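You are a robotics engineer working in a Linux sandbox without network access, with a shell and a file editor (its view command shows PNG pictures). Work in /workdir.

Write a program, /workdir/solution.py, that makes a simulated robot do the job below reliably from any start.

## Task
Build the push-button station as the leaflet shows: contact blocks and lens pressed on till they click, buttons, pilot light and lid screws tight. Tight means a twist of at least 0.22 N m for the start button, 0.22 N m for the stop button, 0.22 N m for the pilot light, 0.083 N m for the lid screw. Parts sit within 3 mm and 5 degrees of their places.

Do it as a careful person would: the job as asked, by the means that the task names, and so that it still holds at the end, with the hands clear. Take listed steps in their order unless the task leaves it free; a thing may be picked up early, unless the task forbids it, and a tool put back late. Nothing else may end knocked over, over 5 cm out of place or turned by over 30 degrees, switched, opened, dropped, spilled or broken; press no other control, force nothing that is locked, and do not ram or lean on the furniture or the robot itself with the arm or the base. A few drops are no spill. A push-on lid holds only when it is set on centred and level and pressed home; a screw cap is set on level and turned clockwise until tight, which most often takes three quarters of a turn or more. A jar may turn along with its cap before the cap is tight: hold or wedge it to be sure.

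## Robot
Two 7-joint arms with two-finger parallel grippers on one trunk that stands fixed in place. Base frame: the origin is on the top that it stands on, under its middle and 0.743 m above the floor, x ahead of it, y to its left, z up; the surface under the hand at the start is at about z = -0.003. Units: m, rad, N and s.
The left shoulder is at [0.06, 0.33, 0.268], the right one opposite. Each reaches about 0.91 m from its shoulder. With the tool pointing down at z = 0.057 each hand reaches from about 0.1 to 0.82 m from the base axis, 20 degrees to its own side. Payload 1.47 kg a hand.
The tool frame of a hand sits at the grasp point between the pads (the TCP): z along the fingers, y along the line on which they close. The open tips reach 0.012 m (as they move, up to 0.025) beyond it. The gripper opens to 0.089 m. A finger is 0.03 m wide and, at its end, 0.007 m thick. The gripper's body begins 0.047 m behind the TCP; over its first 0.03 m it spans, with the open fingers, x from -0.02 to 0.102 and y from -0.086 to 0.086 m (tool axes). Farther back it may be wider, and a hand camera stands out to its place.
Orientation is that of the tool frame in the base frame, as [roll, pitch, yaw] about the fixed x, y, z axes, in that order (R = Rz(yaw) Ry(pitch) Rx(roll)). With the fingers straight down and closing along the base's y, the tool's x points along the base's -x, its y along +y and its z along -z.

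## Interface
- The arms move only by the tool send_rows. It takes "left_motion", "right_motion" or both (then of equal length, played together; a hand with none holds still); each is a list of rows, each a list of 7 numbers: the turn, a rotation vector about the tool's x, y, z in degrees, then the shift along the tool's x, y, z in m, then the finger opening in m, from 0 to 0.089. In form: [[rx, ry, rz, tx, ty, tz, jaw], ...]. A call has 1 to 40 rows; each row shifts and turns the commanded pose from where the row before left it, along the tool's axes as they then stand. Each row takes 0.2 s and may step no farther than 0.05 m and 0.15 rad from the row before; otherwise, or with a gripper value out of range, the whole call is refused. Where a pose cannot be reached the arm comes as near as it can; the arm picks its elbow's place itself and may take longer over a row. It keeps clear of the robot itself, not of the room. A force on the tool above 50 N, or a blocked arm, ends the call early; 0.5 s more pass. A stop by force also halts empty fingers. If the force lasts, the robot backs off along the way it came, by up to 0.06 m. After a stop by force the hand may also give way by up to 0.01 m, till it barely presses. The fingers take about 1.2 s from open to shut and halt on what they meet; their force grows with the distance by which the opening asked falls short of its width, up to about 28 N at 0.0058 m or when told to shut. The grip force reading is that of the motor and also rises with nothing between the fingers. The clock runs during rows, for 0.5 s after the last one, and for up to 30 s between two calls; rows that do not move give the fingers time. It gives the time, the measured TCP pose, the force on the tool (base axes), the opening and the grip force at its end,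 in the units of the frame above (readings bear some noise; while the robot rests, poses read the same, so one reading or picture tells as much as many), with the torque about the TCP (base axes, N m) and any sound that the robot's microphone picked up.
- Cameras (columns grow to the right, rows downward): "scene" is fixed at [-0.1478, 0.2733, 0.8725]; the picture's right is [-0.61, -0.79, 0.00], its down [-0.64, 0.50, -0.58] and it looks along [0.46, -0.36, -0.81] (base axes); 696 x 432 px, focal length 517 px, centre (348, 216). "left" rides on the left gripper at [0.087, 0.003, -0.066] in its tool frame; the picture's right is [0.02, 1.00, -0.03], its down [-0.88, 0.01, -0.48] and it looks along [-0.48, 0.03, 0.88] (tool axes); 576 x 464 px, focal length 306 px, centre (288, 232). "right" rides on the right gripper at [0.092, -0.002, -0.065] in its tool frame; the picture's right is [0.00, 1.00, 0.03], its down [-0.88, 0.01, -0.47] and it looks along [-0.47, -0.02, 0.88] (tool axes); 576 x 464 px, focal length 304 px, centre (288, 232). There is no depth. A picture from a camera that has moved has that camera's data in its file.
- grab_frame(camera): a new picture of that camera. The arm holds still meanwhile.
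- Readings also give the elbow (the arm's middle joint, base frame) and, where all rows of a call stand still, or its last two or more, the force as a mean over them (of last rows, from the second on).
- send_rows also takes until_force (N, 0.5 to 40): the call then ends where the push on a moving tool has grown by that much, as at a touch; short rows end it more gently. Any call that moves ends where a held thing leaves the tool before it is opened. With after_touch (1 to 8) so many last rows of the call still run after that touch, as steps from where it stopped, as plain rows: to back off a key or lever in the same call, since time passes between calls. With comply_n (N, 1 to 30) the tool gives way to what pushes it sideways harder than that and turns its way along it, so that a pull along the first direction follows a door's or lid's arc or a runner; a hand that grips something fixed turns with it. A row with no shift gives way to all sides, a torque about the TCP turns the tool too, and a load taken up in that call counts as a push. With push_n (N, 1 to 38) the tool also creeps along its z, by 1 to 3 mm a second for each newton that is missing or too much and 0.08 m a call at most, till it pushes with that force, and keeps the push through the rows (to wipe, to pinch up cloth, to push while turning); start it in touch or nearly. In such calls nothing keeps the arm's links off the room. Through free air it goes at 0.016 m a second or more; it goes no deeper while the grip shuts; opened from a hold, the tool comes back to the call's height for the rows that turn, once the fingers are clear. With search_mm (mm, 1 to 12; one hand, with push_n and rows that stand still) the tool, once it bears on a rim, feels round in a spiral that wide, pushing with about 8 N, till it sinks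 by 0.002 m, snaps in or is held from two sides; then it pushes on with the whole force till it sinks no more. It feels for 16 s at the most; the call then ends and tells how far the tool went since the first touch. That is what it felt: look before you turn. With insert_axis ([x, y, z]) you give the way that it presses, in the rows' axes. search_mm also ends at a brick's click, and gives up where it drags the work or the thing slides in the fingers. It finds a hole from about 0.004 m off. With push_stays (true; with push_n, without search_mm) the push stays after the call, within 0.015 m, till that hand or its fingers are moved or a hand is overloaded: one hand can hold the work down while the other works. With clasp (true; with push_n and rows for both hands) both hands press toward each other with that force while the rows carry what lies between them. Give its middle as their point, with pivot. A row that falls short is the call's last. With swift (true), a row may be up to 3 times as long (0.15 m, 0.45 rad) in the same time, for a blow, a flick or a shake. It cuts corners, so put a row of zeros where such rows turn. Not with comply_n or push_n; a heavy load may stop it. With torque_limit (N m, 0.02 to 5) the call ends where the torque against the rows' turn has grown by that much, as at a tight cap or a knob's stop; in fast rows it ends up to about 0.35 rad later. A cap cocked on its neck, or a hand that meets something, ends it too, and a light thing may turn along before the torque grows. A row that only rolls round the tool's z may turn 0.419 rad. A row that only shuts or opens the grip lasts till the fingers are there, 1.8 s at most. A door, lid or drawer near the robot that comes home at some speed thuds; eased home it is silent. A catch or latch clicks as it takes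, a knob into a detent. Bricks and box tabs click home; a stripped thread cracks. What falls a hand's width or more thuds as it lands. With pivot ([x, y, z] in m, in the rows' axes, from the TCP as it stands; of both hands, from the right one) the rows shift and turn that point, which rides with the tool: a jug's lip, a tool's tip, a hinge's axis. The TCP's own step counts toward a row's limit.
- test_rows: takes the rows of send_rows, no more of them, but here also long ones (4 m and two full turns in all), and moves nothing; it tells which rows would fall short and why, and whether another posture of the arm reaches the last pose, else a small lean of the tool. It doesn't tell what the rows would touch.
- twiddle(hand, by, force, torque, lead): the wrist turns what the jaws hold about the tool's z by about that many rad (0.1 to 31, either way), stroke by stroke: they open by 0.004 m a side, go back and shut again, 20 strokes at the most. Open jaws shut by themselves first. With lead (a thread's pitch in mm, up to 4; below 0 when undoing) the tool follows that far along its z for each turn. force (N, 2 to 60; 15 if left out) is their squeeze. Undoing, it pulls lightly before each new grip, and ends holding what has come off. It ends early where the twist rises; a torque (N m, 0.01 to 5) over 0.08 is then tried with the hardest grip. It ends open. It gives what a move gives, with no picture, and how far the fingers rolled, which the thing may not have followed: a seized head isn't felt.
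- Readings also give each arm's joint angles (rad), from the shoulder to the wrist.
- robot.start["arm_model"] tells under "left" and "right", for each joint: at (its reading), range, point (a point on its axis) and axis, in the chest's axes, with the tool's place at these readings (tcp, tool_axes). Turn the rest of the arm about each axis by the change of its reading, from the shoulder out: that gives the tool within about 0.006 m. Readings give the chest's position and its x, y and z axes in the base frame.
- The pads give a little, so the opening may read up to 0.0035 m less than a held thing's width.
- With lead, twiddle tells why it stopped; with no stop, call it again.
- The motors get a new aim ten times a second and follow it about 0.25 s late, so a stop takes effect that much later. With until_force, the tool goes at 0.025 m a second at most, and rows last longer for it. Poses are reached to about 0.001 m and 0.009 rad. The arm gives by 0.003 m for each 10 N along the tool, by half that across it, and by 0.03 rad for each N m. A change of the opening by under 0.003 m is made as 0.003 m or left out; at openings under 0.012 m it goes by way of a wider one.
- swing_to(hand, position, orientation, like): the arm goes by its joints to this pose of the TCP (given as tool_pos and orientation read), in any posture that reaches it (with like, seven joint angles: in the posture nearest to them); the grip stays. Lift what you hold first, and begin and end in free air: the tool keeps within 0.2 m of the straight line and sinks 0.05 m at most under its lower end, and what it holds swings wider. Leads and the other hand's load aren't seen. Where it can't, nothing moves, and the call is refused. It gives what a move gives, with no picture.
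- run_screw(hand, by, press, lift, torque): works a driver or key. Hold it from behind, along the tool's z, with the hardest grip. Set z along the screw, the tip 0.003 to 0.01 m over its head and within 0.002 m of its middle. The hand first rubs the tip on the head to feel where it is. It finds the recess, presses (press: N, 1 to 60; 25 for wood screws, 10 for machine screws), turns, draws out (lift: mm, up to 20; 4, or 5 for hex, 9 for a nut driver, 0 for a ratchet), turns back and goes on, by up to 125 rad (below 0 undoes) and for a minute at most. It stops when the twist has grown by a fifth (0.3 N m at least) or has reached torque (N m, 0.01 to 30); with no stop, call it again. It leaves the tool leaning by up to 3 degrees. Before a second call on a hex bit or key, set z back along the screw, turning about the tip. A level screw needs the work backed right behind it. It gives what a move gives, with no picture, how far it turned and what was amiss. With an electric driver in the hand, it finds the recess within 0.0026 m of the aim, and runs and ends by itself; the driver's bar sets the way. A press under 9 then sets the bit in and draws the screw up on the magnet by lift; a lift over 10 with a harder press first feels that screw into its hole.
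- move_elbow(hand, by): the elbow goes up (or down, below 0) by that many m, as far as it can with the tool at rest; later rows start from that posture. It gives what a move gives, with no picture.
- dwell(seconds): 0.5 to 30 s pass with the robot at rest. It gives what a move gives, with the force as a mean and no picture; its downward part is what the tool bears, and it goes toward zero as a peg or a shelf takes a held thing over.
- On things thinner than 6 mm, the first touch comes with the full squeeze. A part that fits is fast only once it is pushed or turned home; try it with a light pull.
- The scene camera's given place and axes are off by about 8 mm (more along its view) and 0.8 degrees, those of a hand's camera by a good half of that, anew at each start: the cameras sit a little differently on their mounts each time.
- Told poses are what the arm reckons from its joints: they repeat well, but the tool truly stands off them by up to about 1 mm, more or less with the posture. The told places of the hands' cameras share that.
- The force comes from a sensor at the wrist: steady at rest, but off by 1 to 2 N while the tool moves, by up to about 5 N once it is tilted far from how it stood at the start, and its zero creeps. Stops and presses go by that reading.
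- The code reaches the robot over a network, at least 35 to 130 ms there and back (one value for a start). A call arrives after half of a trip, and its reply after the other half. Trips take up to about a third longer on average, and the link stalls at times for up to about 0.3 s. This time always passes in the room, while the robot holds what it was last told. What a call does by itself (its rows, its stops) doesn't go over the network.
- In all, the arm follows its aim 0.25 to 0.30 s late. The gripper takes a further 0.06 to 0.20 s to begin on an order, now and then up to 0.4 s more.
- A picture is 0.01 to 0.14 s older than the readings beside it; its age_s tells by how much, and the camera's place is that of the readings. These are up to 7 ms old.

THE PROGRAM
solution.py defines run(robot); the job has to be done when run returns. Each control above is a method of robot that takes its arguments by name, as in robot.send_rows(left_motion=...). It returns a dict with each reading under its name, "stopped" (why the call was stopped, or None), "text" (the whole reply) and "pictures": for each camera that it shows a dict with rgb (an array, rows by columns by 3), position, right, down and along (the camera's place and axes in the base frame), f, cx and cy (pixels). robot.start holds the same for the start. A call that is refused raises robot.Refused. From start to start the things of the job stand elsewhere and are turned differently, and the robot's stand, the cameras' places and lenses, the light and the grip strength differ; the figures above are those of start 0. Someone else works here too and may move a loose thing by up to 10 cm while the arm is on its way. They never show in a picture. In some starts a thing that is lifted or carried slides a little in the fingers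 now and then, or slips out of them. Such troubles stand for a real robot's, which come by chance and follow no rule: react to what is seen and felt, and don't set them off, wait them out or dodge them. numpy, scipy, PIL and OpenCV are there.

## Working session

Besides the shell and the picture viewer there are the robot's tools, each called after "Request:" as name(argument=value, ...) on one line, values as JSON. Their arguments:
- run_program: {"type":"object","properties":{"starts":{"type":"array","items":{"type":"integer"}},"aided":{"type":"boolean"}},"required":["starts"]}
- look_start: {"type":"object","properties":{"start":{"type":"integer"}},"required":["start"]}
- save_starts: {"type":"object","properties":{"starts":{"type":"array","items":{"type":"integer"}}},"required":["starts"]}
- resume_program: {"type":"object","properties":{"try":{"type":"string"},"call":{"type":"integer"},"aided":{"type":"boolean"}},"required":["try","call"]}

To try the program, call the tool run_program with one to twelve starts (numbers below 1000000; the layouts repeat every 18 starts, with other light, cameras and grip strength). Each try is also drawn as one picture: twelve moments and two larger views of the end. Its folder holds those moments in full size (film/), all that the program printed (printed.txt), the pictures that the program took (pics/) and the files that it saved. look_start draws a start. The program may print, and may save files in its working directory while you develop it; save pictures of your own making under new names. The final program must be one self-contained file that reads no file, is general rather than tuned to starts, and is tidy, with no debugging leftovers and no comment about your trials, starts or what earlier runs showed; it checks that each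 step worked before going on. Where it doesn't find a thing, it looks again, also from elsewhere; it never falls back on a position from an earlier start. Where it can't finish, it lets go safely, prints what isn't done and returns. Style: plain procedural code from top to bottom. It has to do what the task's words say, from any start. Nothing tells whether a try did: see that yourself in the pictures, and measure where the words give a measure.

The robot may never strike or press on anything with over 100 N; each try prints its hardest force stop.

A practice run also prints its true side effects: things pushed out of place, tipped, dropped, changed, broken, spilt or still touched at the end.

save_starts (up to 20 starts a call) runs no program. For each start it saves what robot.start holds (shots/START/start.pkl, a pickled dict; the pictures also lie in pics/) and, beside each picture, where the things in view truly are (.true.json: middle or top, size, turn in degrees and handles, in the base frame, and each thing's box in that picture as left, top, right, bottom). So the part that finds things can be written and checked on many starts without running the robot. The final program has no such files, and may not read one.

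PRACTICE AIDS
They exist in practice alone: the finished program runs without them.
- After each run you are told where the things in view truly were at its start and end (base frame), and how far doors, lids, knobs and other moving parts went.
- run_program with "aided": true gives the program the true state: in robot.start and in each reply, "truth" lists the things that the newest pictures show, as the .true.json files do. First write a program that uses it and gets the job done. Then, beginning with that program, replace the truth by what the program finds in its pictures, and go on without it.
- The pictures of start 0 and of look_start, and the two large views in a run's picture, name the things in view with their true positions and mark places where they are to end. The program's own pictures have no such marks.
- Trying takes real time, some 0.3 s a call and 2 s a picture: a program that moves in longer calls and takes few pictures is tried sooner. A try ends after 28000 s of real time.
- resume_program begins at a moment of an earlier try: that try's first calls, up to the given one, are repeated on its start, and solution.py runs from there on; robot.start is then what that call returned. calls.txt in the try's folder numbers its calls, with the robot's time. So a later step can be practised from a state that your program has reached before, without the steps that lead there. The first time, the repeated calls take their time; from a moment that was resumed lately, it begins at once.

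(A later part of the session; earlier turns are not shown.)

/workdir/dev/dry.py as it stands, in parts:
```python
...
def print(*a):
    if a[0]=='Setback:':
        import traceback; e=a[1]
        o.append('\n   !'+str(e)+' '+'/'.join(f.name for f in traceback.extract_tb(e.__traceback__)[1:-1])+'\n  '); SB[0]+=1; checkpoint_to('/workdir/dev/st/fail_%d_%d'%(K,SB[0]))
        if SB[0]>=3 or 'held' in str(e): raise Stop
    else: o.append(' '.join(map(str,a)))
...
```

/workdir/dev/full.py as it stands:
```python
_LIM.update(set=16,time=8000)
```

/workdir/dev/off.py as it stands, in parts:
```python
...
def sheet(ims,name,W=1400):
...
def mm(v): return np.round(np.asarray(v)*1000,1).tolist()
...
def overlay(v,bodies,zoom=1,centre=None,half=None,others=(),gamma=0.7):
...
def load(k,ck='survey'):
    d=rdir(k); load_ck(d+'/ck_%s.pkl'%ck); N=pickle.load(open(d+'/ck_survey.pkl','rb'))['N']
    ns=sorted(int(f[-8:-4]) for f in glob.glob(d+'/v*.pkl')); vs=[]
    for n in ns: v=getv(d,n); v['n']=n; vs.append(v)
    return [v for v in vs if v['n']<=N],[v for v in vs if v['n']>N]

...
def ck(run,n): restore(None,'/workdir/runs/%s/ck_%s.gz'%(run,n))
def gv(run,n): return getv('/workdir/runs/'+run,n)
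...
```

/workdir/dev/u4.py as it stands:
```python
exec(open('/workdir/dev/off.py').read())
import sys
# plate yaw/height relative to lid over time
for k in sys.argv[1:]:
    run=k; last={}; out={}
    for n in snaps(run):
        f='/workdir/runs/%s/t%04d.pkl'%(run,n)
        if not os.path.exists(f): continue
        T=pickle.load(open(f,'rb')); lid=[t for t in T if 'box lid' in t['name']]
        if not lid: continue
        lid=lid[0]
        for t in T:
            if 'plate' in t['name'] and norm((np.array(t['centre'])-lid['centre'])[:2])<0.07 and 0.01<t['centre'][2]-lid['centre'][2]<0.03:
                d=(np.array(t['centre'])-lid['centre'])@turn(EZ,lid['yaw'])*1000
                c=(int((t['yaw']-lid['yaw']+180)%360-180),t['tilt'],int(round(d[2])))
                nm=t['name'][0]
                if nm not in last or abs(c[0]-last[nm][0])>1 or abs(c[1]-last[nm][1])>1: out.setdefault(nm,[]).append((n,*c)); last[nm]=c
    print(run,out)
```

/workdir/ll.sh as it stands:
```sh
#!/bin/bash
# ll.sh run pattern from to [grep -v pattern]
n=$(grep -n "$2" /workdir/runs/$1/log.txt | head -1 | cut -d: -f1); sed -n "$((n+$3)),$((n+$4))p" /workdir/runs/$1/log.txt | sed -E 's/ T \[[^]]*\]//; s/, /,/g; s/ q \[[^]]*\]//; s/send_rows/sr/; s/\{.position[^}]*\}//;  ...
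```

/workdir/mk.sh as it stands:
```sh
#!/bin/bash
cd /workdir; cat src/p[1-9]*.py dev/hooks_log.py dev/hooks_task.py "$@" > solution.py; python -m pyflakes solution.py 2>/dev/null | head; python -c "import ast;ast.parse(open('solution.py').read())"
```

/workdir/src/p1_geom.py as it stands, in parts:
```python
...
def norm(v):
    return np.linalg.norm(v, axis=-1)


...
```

```bash
cd /workdir && for d in runs/053_*; do echo -n "$d: "; grep -h "# skew" $d/log.txt | awk '{printf "%s %s, ", substr($3,1,1),$5}'; echo; done; grep -h "# skew" runs/053_start80/log.txt | head -3; python3 dev/u4.py $(ls runs | grep ^053) 2>&1 | cut -c1-200; grep -h -A3 "# wring" runs/053_*/log.txt | grep -A3 "wring 0.1" | grep -o "F \[[^]]*\]" | awk 'NR%2==0' | tr '\n' ' ' | cut -c1-900
```

```text
runs/053_start59: g 0.9, g -3.1, w 0.4, w 0.2, r -0.8, r -0.9, 
runs/053_start67: g -0.3, g -0.3, w 0.4, w -0.1, r -0.3, r 0.0, 
runs/053_start70: g 0.0, g 3.0, w 0.1, w 0.1, r 1.7, r -0.5, 
runs/053_start73: g 0.2, g -0.6, w -0.1, w 0.0, r -0.9, r -0.5, 
runs/053_start74: g 0.7, g 0.5, w -0.2, w -0.1, r 1.0, r 0.5, 
runs/053_start76: w 0.1, w -0.5, g 0.7, g 0.8, r 1.0, r 1.1, 
runs/053_start80: g -5.8, g -1.0, g -3.2, w 0.5, w 0.5, r 0.4, r 0.6, 
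runs/053_start83: g -0.5, g -0.2, w -1.0, w -1.3, r 1.1, r -1.0, 
runs/053_start84: g 0.4, g -1.3, w 0.6, w 0.1, r 0.5, r 0.2, 
runs/053_start86: g -0.2, g 0.2, w 0.5, w -0.2, r 2.7, r -0.2, 
   # skew green plate -5.8 true [-6.0]
   # skew green plate -1.0 true [-1.0]
   # skew green plate -3.2 true [-3.0]
053_start59 {'g': [(624, 0, 0, 17), (869, -4, 0, 17)], 'r': [(662, -1, 0, 17)], 'w': [(730, 1, 0, 17)]}
053_start67 {'g': [(595, 0, 0, 19)], 'r': [(635, 0, 0, 19)], 'w': [(653, 0, 0, 19)]}
053_start70 {'g': [(503, 0, 0, 18), (1350, 2, 0, 18)], 'r': [(521, -1, 0, 18)], 'w': [(560, 0, 0, 18)]}
053_start73 {'g': [(558, 0, 0, 19), (649, 2, 0, 19)], 'r': [(584, 0, 0, 19)], 'w': [(603, 0, 0, 19)]}
053_start74 {'g': [(791, 0, 0, 19)], 'r': [(834, 0, 0, 19)], 'w': [(855, 0, 0, 19)]}
053_start76 {'g': [(551, 0, 0, 17)], 'r': [(599, 0, 0, 17)], 'w': [(621, 0, 0, 17)]}
053_start80 {'g': [(629, 0, 0, 20), (763, -7, 3, 20), (795, -1, 0, 20), (878, -3, 0, 20)], 'r': [(648, 2, 0, 20), (878, 0, 0, 20)], 'w': [(693, 0, 0, 20)]}
053_start83 {'g': [(583, 0, 0, 18)], 'r': [(604, 0, 0, 18)], 'w': [(683, 0, 0, 18), (731, -2, 0, 18)]}
053_start84 {'g': [(560, 0, 0, 17)], 'r': [(613, 0, 0, 17)], 'w': [(634, 0, 0, 17)]}
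053_start86 {'g': [(568, 0, 0, 19)], 'r': [(586, 0, 0, 19), (796, -2, 0, 19), (811, 1, 0, 19)], 'w': [(623, 0, 0, 19)]}
F [0.0, 0.4, 1.1] F [0.2, 0.3, 0.1] F [0.4, 0.0, 0.5] F [0.2, 0.3, -0.9] F [0.2, -0.5, -1.1] F [0.1, -0.8, -1.9] F [-0.1, -0.5, -1.8] F [-0.7, 0.1, -1.0] F [-0.2, 0.0, -0.5] F [0.1, 0.3, -2.4] F [0.2, -0.4, -1.4] F [-0.7, -1.4, 11.2] F [-1.3, -2.1, 12.3] F [0.4, 0.0, 0.4] F [0.1, 0.1, 1.0] F [-0.1, 0.9, -1.5] F [-0.4, 1.1, -2.0] F [-1.4, -0.7, 0.0] F [-1.9, -0.8, -0.7] F [0.3, -1.7, -0.1] F [0.1, -1.4, -0.4] 
```

```bash
cd /workdir && cat dry.sh && cp -r src old/src_c16a && ./mk.sh dev/full.py && (time ./dry.sh "[4,11,5,12,15,17,0,2,7]" "[1,3,6,8,9,10,13,14,16]") > /tmp/dry_all.txt 2>&1; tail -60 /tmp/dry_all.txt | cut -c1-200
```

```text
#!/bin/bash
cd /workdir; export OMP_NUM_THREADS=1 OPENBLAS_NUM_THREADS=1
python dev/dry.py "$1" $3 > dev/a.out 2>&1 & python dev/dry.py "$2" $3 > dev/b.out 2>&1; wait; cat dev/a.out dev/b.out | grep -v '^ *$'| uniq | sed -E 's/ (block|grommet|plate|button)/_\1/g; s/green_block/Gb/g; s/red_block/Rb/g; s/white_block/Wb/g; s/blue_block/Bb/g; s/\.0,/,/g;s/\.0\]/]/g'| cut -c1-520
Still running in the background as job /tmp/bash_jobs.1000/cb96a4ecaabb (pid 6829).
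```

```bash
cd /workdir; cat /tmp/dry_all.txt | cut -c1-330
```

```text
4 125s takes 32 calls 729 high 5 (285,-188,9) base:3.4l ->(230,-120,-91) Gb:10.0l [clear Rb 4.7 11s] Bb:10.2l base:1.3l ->(240,-20,-101) Br12 Bl25 Bl45 screw:3.8r screw:3.6l Bl53 keep keep
11 160s takes 36 calls 731 high 1 (443,-396,122) base:9.6r ->(160,-90,-128) [clear Gb 1.2 17s] Gb:9.7r Rb:10.3r [clear Wb 1.2 13s] Wb:9.4r [clear Bb 1.6 6s] [clear Bb 1.2 6s] Bb:13.3r base:3.0r ->(220,-80,-98) lid:10.0r Bl53 keep keep screw:6.4r screw:7.3r screw:2.5r Bl53 keep keep
5 119s takes 34 calls 722 high 1 (289,-167,-102) base:1.2l ->(300,-50,-102) Rb:9.6r Wb:9.2r [clear Bb 2.4 11s] Br12 Bl25 Bl45 screw:3.5l screw:5.3r Bl53 keep keep
12 83s takes 24 calls 473 high 0 (375,-304,150) base:1.2l ->(250,0,80) Rb:10.5l Rb:9.6l Bb:9.2l [clear green_plate 4.3 3s] 
   !the green_plate may have tipped as it was set down install/fetch/set_down
   !the green_plate was not found install/look_for
   red_plate:9.5l 
   !the green_plate was not found install/look_for
   STOP
15 128s takes 35 calls 746 high 3 (173,149,87) base:5.2l ->(240,130,77) [clear Bb 1.1 15s] Bb:9.2r Bl45 Br12 Bl45 screw:5.9r screw:6.3l screw:3.7r Bl73 keep Bl45
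17 154s takes 35 calls 737 high 2 (410,94,-23) base:2.1l ->(330,80,-103) Gb:9.6r [clear white_grommet 5.3 10s] green_plate:9.0l [clear stop_button 0.9 16s] Br12 Bl25 Bl45 screw:3.7l [clear screw 5.0 5s] screw:5.0l screw:4.4l screw:2.0l Bl53 keep keep
0 94s takes 30 calls 657 high 1 (338,-104,-98) base:0.8l ->(290,-40,-88) Wb:11.0l Br35 Bl25 Br45 screw:2.8r screw:3.7r Bl53 keep keep
2 124s takes 35 calls 793 high 4 (236,-36,175) base:1.6l ->(230,0,75) [clear Gb 1.7 9s] [clear Rb 7.1 7s] Wb:9.4r [clear Bb 3.2 10s] [clear white_grommet 8.6 16s] Bl35 Br12 Bl45 screw:8.2r screw:3.7l screw:2.7r Bl53 keep keep
7 93s takes 32 calls 693 high 6 (274,199,168) base:2.3r ->(250,70,-102) Gb:9.1l [clear stop_button 2.7 8s] Br12 Bl45 keep screw:3.9r screw:2.6r Bl53 keep keep
1 129s takes 36 calls 758 high 4 (314,86,-81) base:1.3l ->(320,40,-91) [clear Gb 3.3 9s] Rb:9.7l [clear white_grommet 6.5 12s] stop_button:9.3l Br25 Bl25 keep screw:7.1r screw:5.9r screw:3.5l screw:8.5l screw:4.4l Bl45 keep keep
3 127s takes 33 calls 712 high 8 (371,-86,35) base:0.7l ->(310,-20,-85) [clear Gb 6.8 7s] Rb:9.5l miss37[-1.7, 0.5, 1, 3, 1, 0.7, -3]@descend/pick/fetch/install:Rb miss6[-3, 0.7, 2.3, 3.1, 0.7, 1.1, -2.2]@set_down/fetch/install:Rb Wb:9.2l [clear Bb 3.2 8s] Bb:9.4l Br25 Bl25 Bl35 screw:4.4l screw:6.7r Bl53 keep keep
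6 110s takes 32 calls 695 high 2 (406,-63,141) base:0.6l ->(300,0,91) Gb:9.2l red_plate:9.1r [clear white_plate inf 1s] white_plate:12.7r [clear stop_button 1.1 15s] Bl25 Br25 Br45 screw:7.7r screw:4.3r screw:6.4l Bl53 keep keep
8 170s takes 36 calls 770 high 0 (313,-190,-76) base:4.4l ->(240,130,-96) Gb:9.5l [clear Gb 1.3 14s] [clear Wb 3.8 11s] base:0.7r ->(300,0,-96) Br25 Bl25 keep screw:6.7r screw:3.0l screw:4.2r Bl53 keep keep
9 102s takes 32 calls 698 high 2 (157,-123,-86) base:6.0r ->(230,-120,-96) Gb:10.0l base:1.1l ->(250,-20,-96) white_grommet:9.4l Br12 Bl25 Bl35 screw:4.7l [clear screw 11.3 2s] screw:11.3r screw:4.5r Bl53 keep keep
10 162s takes 36 calls 776 high 3 (390,-99,-58) base:0.8l ->(340,-30,-88) Gb:9.2l [clear Rb 2.1 9s] Bb:9.6r [clear white_grommet 5.2 15s] white_plate:10.2l Br25 Bl25 Br35 screw:4.2l screw:4.5r Bl53 keep keep
13 160s takes 35 calls 742 high 6 (185,-55,-114) base:1.5l ->(270,30,-94) Gb:9.3l Gb:9.9l [clear Rb 1.6 12s] Rb:10.4r [clear Wb 2.0 6s] miss5[-0.8, -0.7, 0.6, 3.1, 1.5, 0.3, 1.8]@set_down/fetch/install:Wb [clear Bb 1.1 13s] [clear lens 2.9 22s] Br12 Bl35 keep screw:5.1r screw:4.9l screw:2.9r Bl53 keep keep
14 162s takes 38 calls 772 high 12 (282,-101,-81) Gb:9.9r Rb:10.3l [clear Rb 5.5 6s] 
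   FLY left [283.5, -87.4, 107.8] lean0 -> [18.1, 214.4, 89.2] lean31 p-4@7,a-3@10,s-78@11, | p-4@8,s-75@13, | p-4@12,s-39@15, | s-41@15,down pick/fetch/install:Rb
   !the left arm did not get through install/fetch/take/take/pick/travel
   [clear Rb 6.8 7s] [clear Bb 2.4 8s] base:1.1l ->(280,-20,-91) white_plate:10.3r Br25 Bl25 Bl35 screw:3.7l screw:8.6l screw:4.2r Bl53 keep keep
16 97s takes 35 calls 728 high 5 (334,38,-85) Gb:10.4l Gb:9.3l Rb:10.0r Bb:9.6l white_plate:9.2r [clear stop_button 1.9 10s] Br25 Bl25 Br35 screw:6.5r screw:3.7r screw:6.1r screw:3.4r Bl53 keep keep

real	20m23.721s
user	37m44.755s
sys	0m12.173s
```

Request:
run_program(starts=[93,96,100,94,92,99,105,107,97,90], aided=true)

```text
start 93: the program ran to its end; ended at 2414 s after 1403 calls; force stops 0; side effects: none; picture: runs/054_start93/film.png
truly, at the start (base frame, m): button box base middle [0.371, -0.085, 0.018], turned 35.0 degrees; cable grommet middle [0.368, 0.045, 0.0], turned 108.0 degrees; blanking grommet middle [0.335, 0.333, 0.0], turned -163.0 degrees; button box lid middle [0.409, 0.194, 0.009], turned -91.0 degrees; green legend plate middle [0.373, -0.203, -0.007], turned 53.0 degrees; red legend plate middle [0.149, -0.053, -0.007], turned -37.0 degrees; white legend plate middle [0.201, -0.37, -0.007], turned 82.0 degrees; green contact block middle [0.071, 0.227, -0.003], turned 8.0 degrees; green contact block middle [0.289, 0.126, -0.003], turned -20.0 degrees; red contact block middle [0.196, -0.23, -0.003], turned -2.0 degrees; red contact block middle [0.259, 0.214, -0.003], turned 102.0 degrees; white contact block middle [0.473, -0.241, -0.003], turned 22.0 degrees; blue contact block middle [0.068, 0.15, -0.003], turned 79.0 degrees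; start button middle [0.556, -0.334, 0.007], turned 93.0 degrees; stop button middle [0.232, -0.503, 0.008], turned -139.0 degrees; pilot light middle [0.357, -0.439, 0.007], turned -175.0 degrees
truly, at the end (base frame, m): button box base middle [0.309, -0.015, 0.018], turned 94.0 degrees; cable grommet middle [0.324, -0.113, 0.006], turned -86.0 degrees; blanking grommet middle [0.312, 0.085, 0.006], turned 93.0 degrees; button box lid middle [0.31, -0.015, 0.033], turned 94.0 degrees; green legend plate middle [0.316, -0.068, 0.051], turned 93.0 degrees; red legend plate middle [0.312, -0.015, 0.051], turned 94.0 degrees; white legend plate middle [0.31, 0.037, 0.051], turned 93.0 degrees; start button middle [0.309, -0.068, 0.055], turned -150.0 degrees; stop button middle [0.306, -0.016, 0.063], turned -129.0 degrees; pilot light middle [0.302, 0.037, 0.056], turned 144.0 degrees; amber lens middle [0.302, 0.037, 0.073], turned -179.0 degrees; lid screw middle [0.284, 0.075, 0.044], turned -177.0 degrees
[90] Setback: the right arm did not get through
[260] Setback: the left arm did not get through
[326] Setback: the white block is not as it was
[671] Setback: the right arm did not get through
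[1399] The station is built.

start 96: the program ran to its end; ended at 2415 s after 1407 calls; force stops 0; side effects: none; picture: runs/054_start96/film.png
truly, at the start (base frame, m): button box base middle [0.406, -0.062, 0.022], turned 142.0 degrees; cable grommet middle [0.213, -0.023, 0.004], turned 78.0 degrees; blanking grommet middle [0.119, 0.118, 0.004], turned 37.0 degrees; button box lid middle [0.428, 0.149, 0.013], turned 102.0 degrees; green legend plate middle [0.371, -0.165, -0.002], turned -103.0 degrees; red legend plate middle [0.159, -0.408, -0.002], turned 91.0 degrees; white legend plate middle [0.065, -0.234, -0.002], turned 147.0 degrees; green contact block middle [0.308, -0.181, 0.001], turned -48.0 degrees; green contact block middle [0.295, 0.247, 0.001], turned -56.0 degrees; red contact block middle [0.201, 0.291, 0.001], turned 22.0 degrees; red contact block middle [0.326, 0.137, 0.001], turned 152.0 degrees; white contact block middle [0.407, 0.341, 0.001], turned 59.0 degrees; blue contact block middle [0.573, 0.253, 0.001], turned 148.0 degrees; start button middle [0.522, -0.396, 0.011], turned 117.0 degrees; stop button middle [0.388, -0.292, 0.012], turned -17.0 degrees; pilot light middle [0.453, -0.262, 0.012], turned -40.0 degrees
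truly, at the end (base frame, m): button box base middle [0.304, 0.004, 0.022], turned -91.0 degrees; cable grommet middle [0.296, 0.099, 0.01], turned 90.0 degrees; blanking grommet middle [0.295, -0.09, 0.01], turned 90.0 degrees; button box lid middle [0.304, 0.004, 0.036], turned -91.0 degrees; green legend plate middle [0.303, 0.054, 0.053], turned -90.0 degrees; red legend plate middle [0.301, 0.004, 0.053], turned -90.0 degrees; white legend plate middle [0.301, -0.045, 0.053], turned -92.0 degrees; start button middle [0.309, 0.054, 0.057], turned -1.0 degrees; stop button middle [0.308, 0.004, 0.065], turned 82.0 degrees; pilot light middle [0.308, -0.046, 0.057], turned -134.0 degrees; amber lens middle [0.308, -0.046, 0.074], turned 45.0 degrees; lid screw middle [0.321, -0.082, 0.046], turned -81.0 degrees; red screwdriver middle [0.323, -0.439, 0.1], turned -133.0 degrees
[461] Setback: the red plate is not between the fingers
[1404] The station is built.

start 100: the program ran to its end; ended at 2541 s after 1465 calls; force stops 0; side effects: none; picture: runs/054_start100/film.png
truly, at the start (base frame, m): button box base middle [0.39, -0.099, 0.018], turned -58.0 degrees; cable grommet middle [0.2, -0.045, -0.001], turned 74.0 degrees; blanking grommet middle [0.08, 0.047, -0.001], turned 21.0 degrees; button box lid middle [0.396, 0.117, 0.009], turned -39.0 degrees; green legend plate middle [0.359, -0.395, -0.008], turned -176.0 degrees; red legend plate middle [0.243, 0.075, -0.008], turned 146.0 degrees; white legend plate middle [0.184, -0.264, -0.008], turned 18.0 degrees; green contact block middle [0.491, -0.028, -0.004], turned 10.0 degrees; green contact block middle [0.129, 0.231, -0.004], turned -45.0 degrees; red contact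 block middle [0.127, 0.15, -0.004], turned -99.0 degrees; red contact block middle [0.4, 0.284, -0.004], turned 140.0 degrees; white contact block middle [0.26, -0.107, -0.004], turned -151.0 degrees; blue contact block middle [0.248, 0.175, -0.004], turned 107.0 degrees; start button middle [0.354, -0.28, 0.006], turned -120.0 degrees; stop button middle [0.16, -0.132, 0.008], turned -73.0 degrees; pilot light middle [0.382, -0.234, 0.007], turned 145.0 degrees
truly, at the end (base frame, m): button box base middle [0.335, -0.028, 0.018], turned -89.0 degrees; cable grommet middle [0.325, 0.073, 0.005], turned 90.0 degrees; blanking grommet middle [0.327, -0.131, 0.005], turned -89.0 degrees; button box lid middle [0.336, -0.028, 0.034], turned -89.0 degrees; green legend plate middle [0.332, 0.026, 0.052], turned -92.0 degrees; red legend plate middle [0.332, -0.028, 0.052], turned -90.0 degrees; white legend plate middle [0.333, -0.082, 0.052], turned -90.0 degrees; start button middle [0.339, 0.025, 0.056], turned 103.0 degrees; stop button middle [0.34, -0.028, 0.064], turned 62.0 degrees; pilot light middle [0.34, -0.082, 0.057], turned -65.0 degrees; amber lens middle [0.34, -0.082, 0.075], turned -51.0 degrees; lid screw middle [0.354, 0.065, 0.045], turned 163.0 degrees
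[201] Setback: the red block is not between the fingers
[1461] The station is built.

start 94: the program ran to its end; ended at 2400 s after 1434 calls; force stops 0; side effects: none; picture: runs/054_start94/film.png
truly, at the start (base frame, m): button box base middle [0.285, -0.188, 0.018], turned 9.0 degrees; cable grommet middle [0.33, -0.039, 0.001], turned -135.0 degrees; blanking grommet middle [0.249, 0.02, 0.001], turned 161.0 degrees; button box lid middle [0.403, 0.132, 0.01], turned -105.0 degrees; green legend plate middle [0.478, -0.28, -0.005], turned 94.0 degrees; red legend plate middle [0.198, -0.296, -0.005], turned 9.0 degrees; white legend plate middle [0.259, -0.443, -0.005], turned 163.0 degrees; green contact block middle [0.433, -0.194, -0.002], turned 121.0 degrees; green contact block middle [0.167, 0.034, -0.002], turned 119.0 degrees; red contact block middle [0.086, 0.073, -0.002], turned -59.0 degrees; red contact block middle [0.451, -0.042, -0.002], turned 115.0 degrees; white contact block middle [0.348, 0.26, -0.002], turned -42.0 degrees; blue contact block middle [0.131, 0.199, -0.002], turned 54.0 degrees; start button middle [0.601, -0.391, 0.007], turned 74.0 degrees; stop button middle [0.378, -0.502, 0.009], turned -59.0 degrees; pilot light middle [0.293, -0.084, 0.008], turned -72.0 degrees
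truly, at the end (base frame, m): button box base middle [0.241, -0.017, 0.018], turned -101.0 degrees; cable grommet middle [0.25, 0.076, 0.007], turned -101.0 degrees; button box lid middle [0.241, -0.017, 0.032], turned -101.0 degrees; green legend plate middle [0.248, 0.032, 0.049], turned -104.0 degrees; red legend plate middle [0.238, -0.016, 0.049], turned -100.0 degrees; white legend plate middle [0.23, -0.064, 0.049], turned -100.0 degrees; start button middle [0.254, 0.031, 0.052], turned -10.0 degrees; stop button middle [0.245, -0.017, 0.06], turned -129.0 degrees; pilot light middle [0.236, -0.065, 0.053], turned -164.0 degrees; amber lens middle [0.236, -0.065, 0.069], turned 78.0 degrees; lid screw middle [0.274, 0.063, 0.042], turned 152.0 degrees
[381] Setback: the left arm did not get through
[574] Setback: the left arm did not get through
[575] Setback: the left arm did not get through
[1067] Setback: the screw lies otherwise than it seemed to
[1429] The station is built.

start 92: the program ran to its end; ended at 2380 s after 1243 calls; force stops 0; side effects: none; picture: runs/054_start92/film.png
truly, at the start (base frame, m): button box base middle [0.238, -0.035, 0.028], turned 175.0 degrees; cable grommet middle [0.308, 0.045, 0.008], turned 85.0 degrees; blanking grommet middle [0.088, 0.024, 0.008], turned -173.0 degrees; button box lid middle [0.408, 0.105, 0.018], turned -103.0 degrees; green legend plate middle [0.366, -0.303, 0.001], turned -12.0 degrees; white legend plate middle [0.296, -0.389, 0.001], turned 177.0 degrees; green contact block middle [0.26, -0.28, 0.005], turned -167.0 degrees; green contact block middle [0.39, -0.171, 0.005], turned 56.0 degrees; red contact block middle [0.07, -0.218, 0.005], turned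 -171.0 degrees; red contact block middle [0.335, -0.212, 0.005], turned -59.0 degrees; white contact block middle [0.205, 0.185, 0.005], turned -147.0 degrees; blue contact block middle [0.109, -0.131, 0.005], turned -87.0 degrees; start button middle [0.432, -0.293, 0.016], turned 97.0 degrees; stop button middle [0.215, -0.208, 0.017], turned 170.0 degrees; pilot light middle [0.288, -0.145, 0.016], turned 87.0 degrees; amber lens middle [0.319, 0.274, 0.007], turned 72.0 degrees
truly, at the end (base frame, m): button box base middle [0.231, -0.002, 0.028], turned -106.0 degrees; cable grommet middle [0.308, 0.045, 0.008], turned 85.0 degrees; blanking grommet middle [0.088, 0.024, 0.008], turned -173.0 degrees; button box lid middle [0.408, 0.105, 0.018], turned -103.0 degrees; green legend plate middle [0.366, -0.303, 0.001], turned -12.0 degrees; red legend plate middle [0.101, -0.448, 0.001], turned -153.0 degrees; white legend plate middle [0.296, -0.389, 0.001], turned 177.0 degrees; green contact block middle [0.248, 0.044, 0.024], turned 73.0 degrees; green contact block middle [0.253, 0.062, 0.023], turned -107.0 degrees; red contact block middle [0.231, -0.016, 0.023], turned 74.0 degrees; red contact block middle [0.239, 0.01, 0.023], turned 74.0 degrees; white contact block middle [0.224, -0.042, 0.023], turned 75.0 degrees; blue contact block middle [0.216, -0.068, 0.023], turned 74.0 degrees; start button middle [0.432, -0.293, 0.016], turned 97.0 degrees; stop button middle [0.215, -0.208, 0.017], turned 170.0 degrees; pilot light middle [0.288, -0.145, 0.016], turned 87.0 degrees
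[181] Setback: the green block does not sit in its place
[281] Setback: the green block was not found
[666] Setback: the green block was not found
[746] Setback: the green block was not found
[826] Setback: the green block was not found
[906] Setback: the green block was not found
[998] Setback: the green block was not found
[1078] Setback: the green block was not found
[1158] Setback: the green block was not found
[1238] Setback: the green block was not found
[1238] Stopped: a step failed again and again
[1241] Not done: green block, black grommet, white grommet, lid, green plate, red plate, white plate, start button, pilot button, stop button, screw, screw, lens

start 99: the program ran to its end; ended at 1909 s after 1108 calls; force stops 0; side effects: none; picture: runs/054_start99/film.png
truly, at the start (base frame, m): button box base middle [0.157, -0.123, 0.023], turned -86.0 degrees; cable grommet middle [0.303, -0.077, 0.004], turned -21.0 degrees; blanking grommet middle [0.2, -0.295, 0.004], turned -155.0 degrees; button box lid middle [0.404, 0.086, 0.014], turned 99.0 degrees; green legend plate middle [0.484, -0.414, -0.003], turned 38.0 degrees; red legend plate middle [0.438, -0.237, -0.003], turned 50.0 degrees; white legend plate middle [0.195, -0.378, -0.003], turned 180.0 degrees; green contact block middle [0.389, 0.288, 0.001], turned -135.0 degrees; red contact block middle [0.476, -0.098, 0.001], turned -94.0 degrees; white contact block middle [0.486, 0.043, 0.001], turned -128.0 degrees; blue contact block middle [0.275, 0.021, 0.001], turned 71.0 degrees; start button middle [0.352, -0.451, 0.011], turned 150.0 degrees; stop button middle [0.386, -0.125, 0.013], turned 138.0 degrees; pilot light middle [0.45, -0.147, 0.012], turned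 44.0 degrees; amber lens middle [0.335, -0.278, 0.003], turned 120.0 degrees; lid screw middle [0.381, -0.262, -0.001], turned -23.0 degrees
truly, at the end (base frame, m): button box base middle [0.252, -0.009, 0.023], turned -98.0 degrees; cable grommet middle [0.257, 0.092, 0.01], turned -98.0 degrees; blanking grommet middle [0.229, -0.108, 0.01], turned 82.0 degrees; button box lid middle [0.252, -0.009, 0.038], turned -98.0 degrees; green legend plate middle [0.257, 0.043, 0.056], turned -98.0 degrees; red legend plate middle [0.249, -0.009, 0.056], turned -99.0 degrees; white legend plate middle [0.241, -0.062, 0.056], turned -98.0 degrees; start button middle [0.264, 0.042, 0.06], turned -116.0 degrees; stop button middle [0.256, -0.01, 0.069], turned 39.0 degrees; pilot light middle [0.249, -0.063, 0.061], turned 69.0 degrees; amber lens middle [0.335, -0.278, 0.003], turned 120.0 degrees; lid screw middle [0.285, 0.079, 0.053], turned -9.0 degrees; lid screw middle [0.129, -0.402, -0.001], turned -143.0 degrees; red screwdriver middle [0.372, -0.57, 0.106], turned -112.0 degrees
[206] Setback: the fingers did not get to the red block
[214] Setback: the red block is not as it was
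[1007] Setback: the right arm did not get through
[1017] Setback: the right arm did not get through
[1027] Setback: the right arm did not get through
[1037] Setback: the right arm did not get through
[1047] Setback: the right arm did not get through
[1059] Setback: the right arm did not get through
[1069] Setback: the right arm did not get through
[1081] Setback: the right arm did not get through
[1091] Setback: the right arm did not get through
[1103] Setback: the right arm did not get through
[1103] Stopped: a step failed again and again
[1105] Not done: screw, screw, lens

start 105: the program ran to its end; ended at 2295 s after 1341 calls; force stops 0; side effects: none; picture: runs/054_start105/film.png
truly, at the start (base frame, m): button box base middle [0.173, 0.149, 0.023], turned 87.0 degrees; cable grommet middle [0.328, 0.292, 0.005], turned 45.0 degrees; blanking grommet middle [0.083, 0.19, 0.005], turned 147.0 degrees; button box lid middle [0.382, 0.049, 0.014], turned -54.0 degrees; green legend plate middle [0.461, -0.14, -0.002], turned -53.0 degrees; red legend plate middle [0.221, -0.096, -0.002], turned -3.0 degrees; white legend plate middle [0.275, -0.345, -0.002], turned 73.0 degrees; green contact block middle [0.377, 0.272, 0.002], turned 22.0 degrees; green contact block middle [0.475, 0.2, 0.002], turned -154.0 degrees; red contact block middle [0.353, 0.395, 0.002], turned 132.0 degrees; red contact block middle [0.412, 0.213, 0.002], turned 105.0 degrees; white contact block middle [0.506, 0.364, 0.002], turned -59.0 degrees; blue contact block middle [0.169, 0.004, 0.002], turned -116.0 degrees; start button middle [0.46, -0.279, 0.012], turned -67.0 degrees; stop button middle [0.386, -0.128, 0.013], turned -69.0 degrees;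 pilot light middle [0.361, -0.244, 0.012], turned -167.0 degrees
truly, at the end (base frame, m): button box base middle [0.251, 0.056, 0.023], turned 84.0 degrees; cable grommet middle [0.25, -0.043, 0.011], turned -96.0 degrees; blanking grommet middle [0.27, 0.153, 0.011], turned 84.0 degrees; button box lid middle [0.252, 0.055, 0.038], turned 84.0 degrees; green legend plate middle [0.25, 0.004, 0.056], turned 84.0 degrees; red legend plate middle [0.255, 0.055, 0.056], turned 84.0 degrees; white legend plate middle [0.26, 0.106, 0.056], turned 84.0 degrees; start button middle [0.243, 0.004, 0.06], turned -148.0 degrees; stop button middle [0.248, 0.056, 0.068], turned -53.0 degrees; pilot light middle [0.253, 0.107, 0.06], turned 19.0 degrees; amber lens middle [0.253, 0.107, 0.078], turned 88.0 degrees; lid screw middle [0.241, 0.147, 0.049], turned 93.0 degrees
[250] Setback: the red block lies otherwise than it seemed to
[537] Setback: the red plate is not between the fingers
[586] Setback: the left arm did not get through
[1336] The station is built.

start 107: the program ran to its end; ended at 2620 s after 1526 calls; force stops 0; side effects: none; picture: runs/054_start107/film.png
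truly, at the start (base frame, m): button box base middle [0.409, 0.094, 0.025], turned -23.0 degrees; cable grommet middle [0.243, -0.337, 0.006], turned -131.0 degrees; blanking grommet middle [0.148, 0.289, 0.006], turned 123.0 degrees; button box lid middle [0.248, 0.502, 0.016], turned -152.0 degrees; green legend plate middle [0.244, -0.054, 0.001], turned 7.0 degrees; red legend plate middle [0.206, -0.024, -0.001], turned 157.0 degrees; white legend plate middle [0.255, 0.173, -0.001], turned 101.0 degrees; green contact block middle [0.449, -0.031, 0.002], turned -112.0 degrees; green contact block middle [0.2, 0.253, 0.002], turned 172.0 degrees; red contact block middle [0.346, 0.241, 0.002], turned -150.0 degrees; red contact block middle [0.418, 0.198, 0.002], turned 116.0 degrees; white contact block middle [0.41, 0.392, 0.002], turned -64.0 degrees; blue contact block middle [0.266, 0.299, 0.002], turned -90.0 degrees; start button middle [0.363, -0.055, 0.013], turned 87.0 degrees; stop button middle [0.421, -0.177, 0.014], turned -77.0 degrees; pilot light middle [0.44, -0.098, 0.014], turned -38.0 degrees
truly, at the end (base frame, m): button box base middle [0.33, 0.085, 0.025], turned -104.0 degrees; cable grommet middle [0.347, 0.187, 0.012], turned 76.0 degrees; blanking grommet middle [0.296, -0.013, 0.012], turned 76.0 degrees; button box lid middle [0.33, 0.085, 0.041], turned -104.0 degrees; green legend plate middle [0.341, 0.139, 0.059], turned -104.0 degrees; red legend plate middle [0.331, 0.09, 0.06], turned -143.0 degrees; white legend plate middle [0.314, 0.032, 0.059], turned -102.0 degrees; start button middle [0.348, 0.137, 0.063], turned -64.0 degrees; stop button middle [0.335, 0.084, 0.073], turned -69.0 degrees; pilot light middle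 [0.321, 0.031, 0.064], turned 94.0 degrees; amber lens middle [0.321, 0.031, 0.082], turned -124.0 degrees; lid screw middle [0.373, 0.171, 0.052], turned 102.0 degrees
[310] Setback: the red block is not between the fingers
[519] Setback: the white grommet is not as it was
[947] Setback: the stop button did not go in
[1089] Setback: the stop button did not get tight
[1149] Setback: the screw lies otherwise than it seemed to
[1526] The station is built.

start 97: the program ran to its end; ended at 3178 s after 1923 calls; force stops 0; side effects: none; picture: runs/054_start97/film.png
truly, at the start (base frame, m): button box base middle [0.274, 0.199, 0.023], turned 168.0 degrees; cable grommet middle [0.395, 0.083, 0.003], turned -2.0 degrees; blanking grommet middle [0.29, -0.027, 0.003], turned -172.0 degrees; button box lid middle [0.532, 0.334, 0.013], turned -169.0 degrees; green legend plate middle [0.249, -0.376, -0.004], turned 65.0 degrees; red legend plate middle [0.482, 0.015, -0.004], turned -111.0 degrees; white legend plate middle [0.226, -0.083, -0.004], turned -107.0 degrees; green contact block middle [0.503, 0.412, 0.0], turned 18.0 degrees; green contact block middle [0.288, 0.424, 0.0], turned 94.0 degrees; red contact block middle [0.349, 0.285, 0.0], turned 17.0 degrees; red contact block middle [0.471, -0.041, 0.0], turned -111.0 degrees; white contact block middle [0.41, 0.033, 0.0], turned 177.0 degrees; blue contact block middle [0.265, 0.293, 0.0], turned 162.0 degrees; start button middle [0.396, -0.254, 0.01], turned -121.0 degrees; stop button middle [0.487, -0.348, 0.012], turned 36.0 degrees; pilot light middle [0.581, -0.279, 0.011], turned -24.0 degrees
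truly, at the end (base frame, m): button box base middle [0.292, 0.019, 0.023], turned -94.0 degrees; cable grommet middle [0.289, 0.124, 0.01], turned -94.0 degrees; button box lid middle [0.292, 0.018, 0.038], turned -94.0 degrees; green legend plate middle [0.293, 0.073, 0.057], turned -97.0 degrees; red legend plate middle [0.289, 0.018, 0.057], turned -93.0 degrees; white legend plate middle [0.285, -0.037, 0.057], turned -94.0 degrees; start button middle [0.3, 0.073, 0.061], turned 74.0 degrees; stop button middle [0.296, 0.018, 0.07], turned 73.0 degrees; lid screw middle [0.318, 0.112, 0.05], turned 92.0 degrees
[94] Setback: the right arm did not get through
[697] Setback: the green plate turned along
[773] Setback: the green plate was clamped askew
[913] Setback: the green plate lay askew
[1059] Setback: the start button did not get tight
[1290] Setback: the screw is not between the fingers
[1313] Setback: the fingers did not get to the screw
[1327] Setback: the screw is not between the fingers
[1783] Setback: the screwdriver did not find a screw's recess
[1917] The station is built.

start 90: the program ran to its end; ended at 2206 s after 1327 calls; force stops 0; side effects: none; picture: runs/054_start90/film.png
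truly, at the start (base frame, m): button box base middle [0.339, -0.104, 0.024], turned -98.0 degrees; cable grommet middle [0.334, 0.081, 0.006], turned -97.0 degrees; blanking grommet middle [0.457, -0.252, 0.006], turned -76.0 degrees; button box lid middle [0.373, 0.236, 0.015], turned -158.0 degrees; green legend plate middle [0.515, -0.371, -0.001], turned 177.0 degrees; red legend plate middle [0.384, -0.471, -0.001], turned -113.0 degrees; white legend plate middle [0.262, -0.249, -0.001], turned -119.0 degrees; green contact block middle [0.375, -0.3, 0.003], turned 163.0 degrees; green contact block middle [0.223, 0.121, 0.003], turned 79.0 degrees; red contact block middle [0.477, 0.1, 0.003], turned 89.0 degrees; red contact block middle [0.445, -0.141, 0.003], turned 160.0 degrees; white contact block middle [0.186, 0.012, 0.003], turned 127.0 degrees; blue contact block middle [0.429, -0.046, 0.003], turned -178.0 degrees; start button middle [0.209, -0.556, 0.013], turned -30.0 degrees; stop button middle [0.431, -0.365, 0.014], turned -80.0 degrees; pilot light middle [0.159, -0.406, 0.013], turned 155.0 degrees
truly, at the end (base frame, m): button box base middle [0.29, -0.039, 0.024], turned -90.0 degrees; cable grommet middle [0.281, 0.057, 0.012], turned -90.0 degrees; blanking grommet middle [0.282, -0.136, 0.012], turned -90.0 degrees; button box lid middle [0.291, -0.04, 0.039], turned -90.0 degrees; green legend plate middle [0.287, 0.011, 0.056], turned -90.0 degrees; red legend plate middle [0.288, -0.04, 0.056], turned -89.0 degrees; white legend plate middle [0.288, -0.09, 0.056], turned -89.0 degrees; start button middle [0.294, 0.011, 0.06], turned 80.0 degrees; stop button middle [0.295, -0.04, 0.068], turned 35.0 degrees; pilot light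 middle [0.295, -0.091, 0.06], turned -147.0 degrees; amber lens middle [0.295, -0.091, 0.077], turned 177.0 degrees; lid screw middle [0.308, 0.049, 0.049], turned -180.0 degrees; red screwdriver middle [0.408, -0.562, 0.103], turned -122.0 degrees
[1326] The station is built.
```

```bash
cd /workdir
W=160 ./ll.sh 054_start92 "does not sit" -48 2
```

```text
145 sr r 3 [554.0,-451.8,102.7] F [-0.1,-0.2,-0.1] w 0.0468 g 0.1
146 snap right 457
   # refit green block [-2.5,6.7,-0.0] -0.8 0.33
   # plancpu 0.2
   # take green block 1.88 right [541.5,-427.5,18.0] grip [0.0,0.0,48.9] w 37.2 lean 0 0 to 0
147 sr r 5 [541.2,-427.1,112.2] F [-0.2,-0.2,-0.1] w 0.0468 g 0.1
148 sr r 1 [541.4,-427.0,112.3] F [0.1,-0.5,0.1] w 0.0501 g 0.0
149 snap right 460
   # refit green block [1.3,-5.1,0.0] 1.0 0.34
150 sr r 1 {uf7} [542.8,-432.3,92.7] F [0.1,-0.1,0.1] w 0.0501 g 0.1
151 sr r 5 {uf7.0} [542.8,-432.7,52.1] F [0.1,-0.3,0.0] w 0.0501 g 0.1
152 sr r 5 {uf4.0} [542.8,-432.6,48.0] F [0.1,-0.6,0.1] w 0.0501 g 0.0
153 sr r 1 [542.8,-432.6,48.1] F [0.0,-0.4,0.3] w 0.0372 g 27.8
154 sr r 3 [542.8,-432.9,97.9] F [-0.2,-0.4,0.0] w 0.0372 g 27.8
155 sr r 7 [542.0,-433.0,319.1] F [0.3,-0.3,-0.3] w 0.0372 g 27.9
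156 swing_to r 0  [245.2,37.9,318.1] F [0.1,-0.4,-0.1] w 0.0372 g 27.8
157 sr r 6 [245.0,38.1,111.3] F [0.2,-0.5,0.0] w 0.0372 g 28.2
158 snap right 474
   # inhand green block [-0.2,0.0,-2.2] [0.0,-0.3,-0.0] 0.19
   # refit base [0.2,-0.2,0.2] -0.2 0.56
159 sr r 1 [245.0,38.1,77.0] F [0.1,-0.5,-0.3] w 0.0372 g 27.5
160 sr r 2 {uf7.0} [244.9,37.4,59.8] F [0.0,-0.3,-0.2] w 0.0372 g 28.1
161 sr r 9 {uf4.0} [245.8,37.9,55.3] F [0.1,-0.2,0.5] w 0.0372 g 28.0 @8 TOUCH
   # over green block [-0.0,0.5,5.4] 
162 sr r 5 {'push_n': 16} [246.6,40.4,55.1] F [-2.3,-3.7,15.7] w 0.0372 g 27.9
163 sr r 5 {'push_n': 29} [248.1,45.5,51.9] F [-1.6,-0.2,25.6] w 0.0372 g 28.1 heard: pop
164 sr r 16 {'push_n': 34} [248.2,46.2,51.4] F [-3.3,-1.9,32.5] w 0.0372 g 28.0
165 sr r 16 {'push_n': 38} [248.7,47.0,50.6] F [-3.1,-3.9,38.2] w 0.0372 g 28.0
166 sr r 6 {'push_n': 1.5} [245.7,38.4,50.9] F [0.4,0.9,2.6] w 0.0372 g 27.6 heard: snap
167 sr r 1 [245.6,38.0,49.4] F [0.3,-0.2,0.0] w 0.0437 g 0.0
168 sr r 3 [245.5,38.2,110.3] F [0.2,-0.5,0.1] w 0.0437 g 0.1
169 snap right 500
   # sits green block False 1 0.08
170 sr r 1 [240.4,14.8,104.5] F [0.1,-0.4,0.1] w 0.0437 g 0.1
171 snap right 501
172 swing_to r 0  [253.6,18.7,105.3] F [0.1,-0.5,-0.1] w 0.0437 g 0.1
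173 snap right 503
174 swing_to r 0  [229.4,47.7,105.2] F [0.0,-0.5,0.0] w 0.0437 g 0.1
175 snap right 505
   # sits green block False 3 0.05
176 swing_to r 0  [251.7,35.0,158.3] F [0.0,-0.4,-0.1] w 0.0437 g 0.1
177 snap right 507
178 swing_to r 0  [238.0,38.1,158.9] F [0.2,-0.3,0.0] w 0.0437 g 0.2
179 snap right 509
180 swing_to r 0  [250.7,29.7,158.2] F [0.3,-0.3,0.0] w 0.0437 g 0.1
181 snap right 512
   # sits green block False 3 0.05
   # refit base [-0.0,-0.0,-0.0] 0.0 0.51
!! Setback: the green block does not sit in its place
CHECKPOINT 181
== install green block cpu 81
```

```bash
cd /workdir && export OMP_NUM_THREADS=1 OPENBLAS_NUM_THREADS=1 && W=160 ./ll.sh 054_start92 "does not sit" -75 -49 | grep -v "^1[0-9][0-9] s[rw]" ; tail -22 dev/off.py | cut -c1-220; cat > dev/w9.py <<'E'
exec(open('/workdir/dev/off.py').read())
run='054_start92'
ck(run,181)
ims=[]
for n in (146,149,158,169,177,181):
    t=pickle.load(open('/workdir/runs/%s/t%04d.pkl'%(run,n),'rb'))
    g=[x for x in t if x['name']=='green contact block']; print(n,[(mm(x['centre']),{k:v for k,v in x.items() if k not in ('centre','size','name','box')}) for x in g])
    v=gv(run,n)
    c=min((np.array(x['centre']) for x in g),key=lambda c:norm(c-v['p']))
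    ims.append(overlay(v,[],2,c,100))
sheet(ims,'a',1200)
E
python3 dev/w9.py | cut -c1-300
```

```text
127 snap right 419
   # over green block [-0.1,1.9,3.2] seen
   # sits green block True 1 0.73
   # TRUE [('button box b',[231.0,0.0,28.0],-105.0,0),('green contac',[253.0,64.0,23.0],-105.0,0)]
CHECKPOINT 127
== install green block cpu 71
   # plancpu 5.0
   # take green block 8.52 right [265.4,-280.2,4.7] grip [-21.0,0.0,39.4] w 37.2 lean 58 32 to [544.0,-434.0,-1.2]
132 snap right 432
   # refit green block [-0.5,0.3,0.0] 0.7 0.62
141 snap right 450
   # inhand green block [0.1,-0.1,0.1] [0.0,-0.6,-0.0] 0.42
def ck_at(run,n): ck(run,max(k for k in cks(run) if k<=n))
def track(run,name,a=0,b=99999):
    last=None
    for n in snaps(run):
        f='/workdir/runs/%s/t%04d.pkl'%(run,n)
        if a<=n<=b and os.path.exists(f):
            c=[(mm(t['centre']),t['yaw'],t['tilt']) for t in pickle.load(open(f,'rb')) if name in t['name']]
            if c and c!=last: print(n,name,*c); last=c
def part_of(kind,i=0): return [p for p in S['parts'] if p['kind']==kind][i]
def true_body(run,n,kind,near=None):
    T=pickle.load(open('/workdir/runs/%s/t%04d.pkl'%(run,n),'rb'))
    T=[t for t in T if NAMES.get(t['name'],t['name'].replace('contact ','').replace('legend ',''))==kind]
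    t=min(T,key=lambda t:0 if near is None else norm(t['centre']-near))
    b={'kind':kind,'shape':S['shapes'][kind],'R':turn(EZ,t['yaw']),'t':np.zeros(3)}; b['t']=t['centre']-middle(b); return b
def layout(k):
    restore(None,'/workdir/dev/st/ck_%d.gz'%k); S['resting']={side: spine(side, postures(side, [park_pose(side)])[0][0]) for side in HANDS}
    T=truths(k)
    for p in S['parts']:
        if (k,p['kind']) in ((1,'white grommet'),(8,'black grommet'),(0,'pilot button')):
            t=[t for t in T if t['kind']==p['kind']][0]; p.update(resting(p['kind'],turn(EZ,t['yaw']),np.array(t['centre'])))
    if k==4: part_of('screw',1).update(resting('screw',turn(EZ,-90)@resting_ways('screw')[0],vec(.272,-.254,0)))
    S['in vain']={kind: [] for kind in S['shapes']}; map_fixtures()
146 [([544.0, -435.0, 18.0], {'yaw': -60.0, 'tilt': 180, 'foot_top_z': [-0.001, 0.038]}), ([253.0, 64.0, 23.0], {'yaw': -105.0, 'tilt': 0, 'foot_top_z': [0.003, 0.042]})]
149 [([544.0, -435.0, 18.0], {'yaw': -60.0, 'tilt': 180, 'foot_top_z': [-0.001, 0.038]}), ([253.0, 64.0, 23.0], {'yaw': -105.0, 'tilt': 0, 'foot_top_z': [0.003, 0.042]})]
158 [([246.0, 40.0, 82.0], {'yaw': 75.0, 'tilt': 179, 'foot_top_z': [0.062, 0.101]}), ([253.0, 64.0, 23.0], {'yaw': -105.0, 'tilt': 0, 'foot_top_z': [0.003, 0.042]})]
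169 [([247.0, 41.0, 24.0], {'yaw': 72.0, 'tilt': 158, 'foot_top_z': [0.003, 0.044]}), ([252.0, 58.0, 23.0], {'yaw': -108.0, 'tilt': 0, 'foot_top_z': [0.003, 0.042]})]
177 [([247.0, 41.0, 24.0], {'yaw': 72.0, 'tilt': 158, 'foot_top_z': [0.003, 0.044]}), ([252.0, 58.0, 23.0], {'yaw': -108.0, 'tilt': 0, 'foot_top_z': [0.003, 0.042]})]
181 [([247.0, 41.0, 24.0], {'yaw': 72.0, 'tilt': 158, 'foot_top_z': [0.003, 0.044]}), ([252.0, 58.0, 23.0], {'yaw': -108.0, 'tilt': 0, 'foot_top_z': [0.003, 0.042]})]
```

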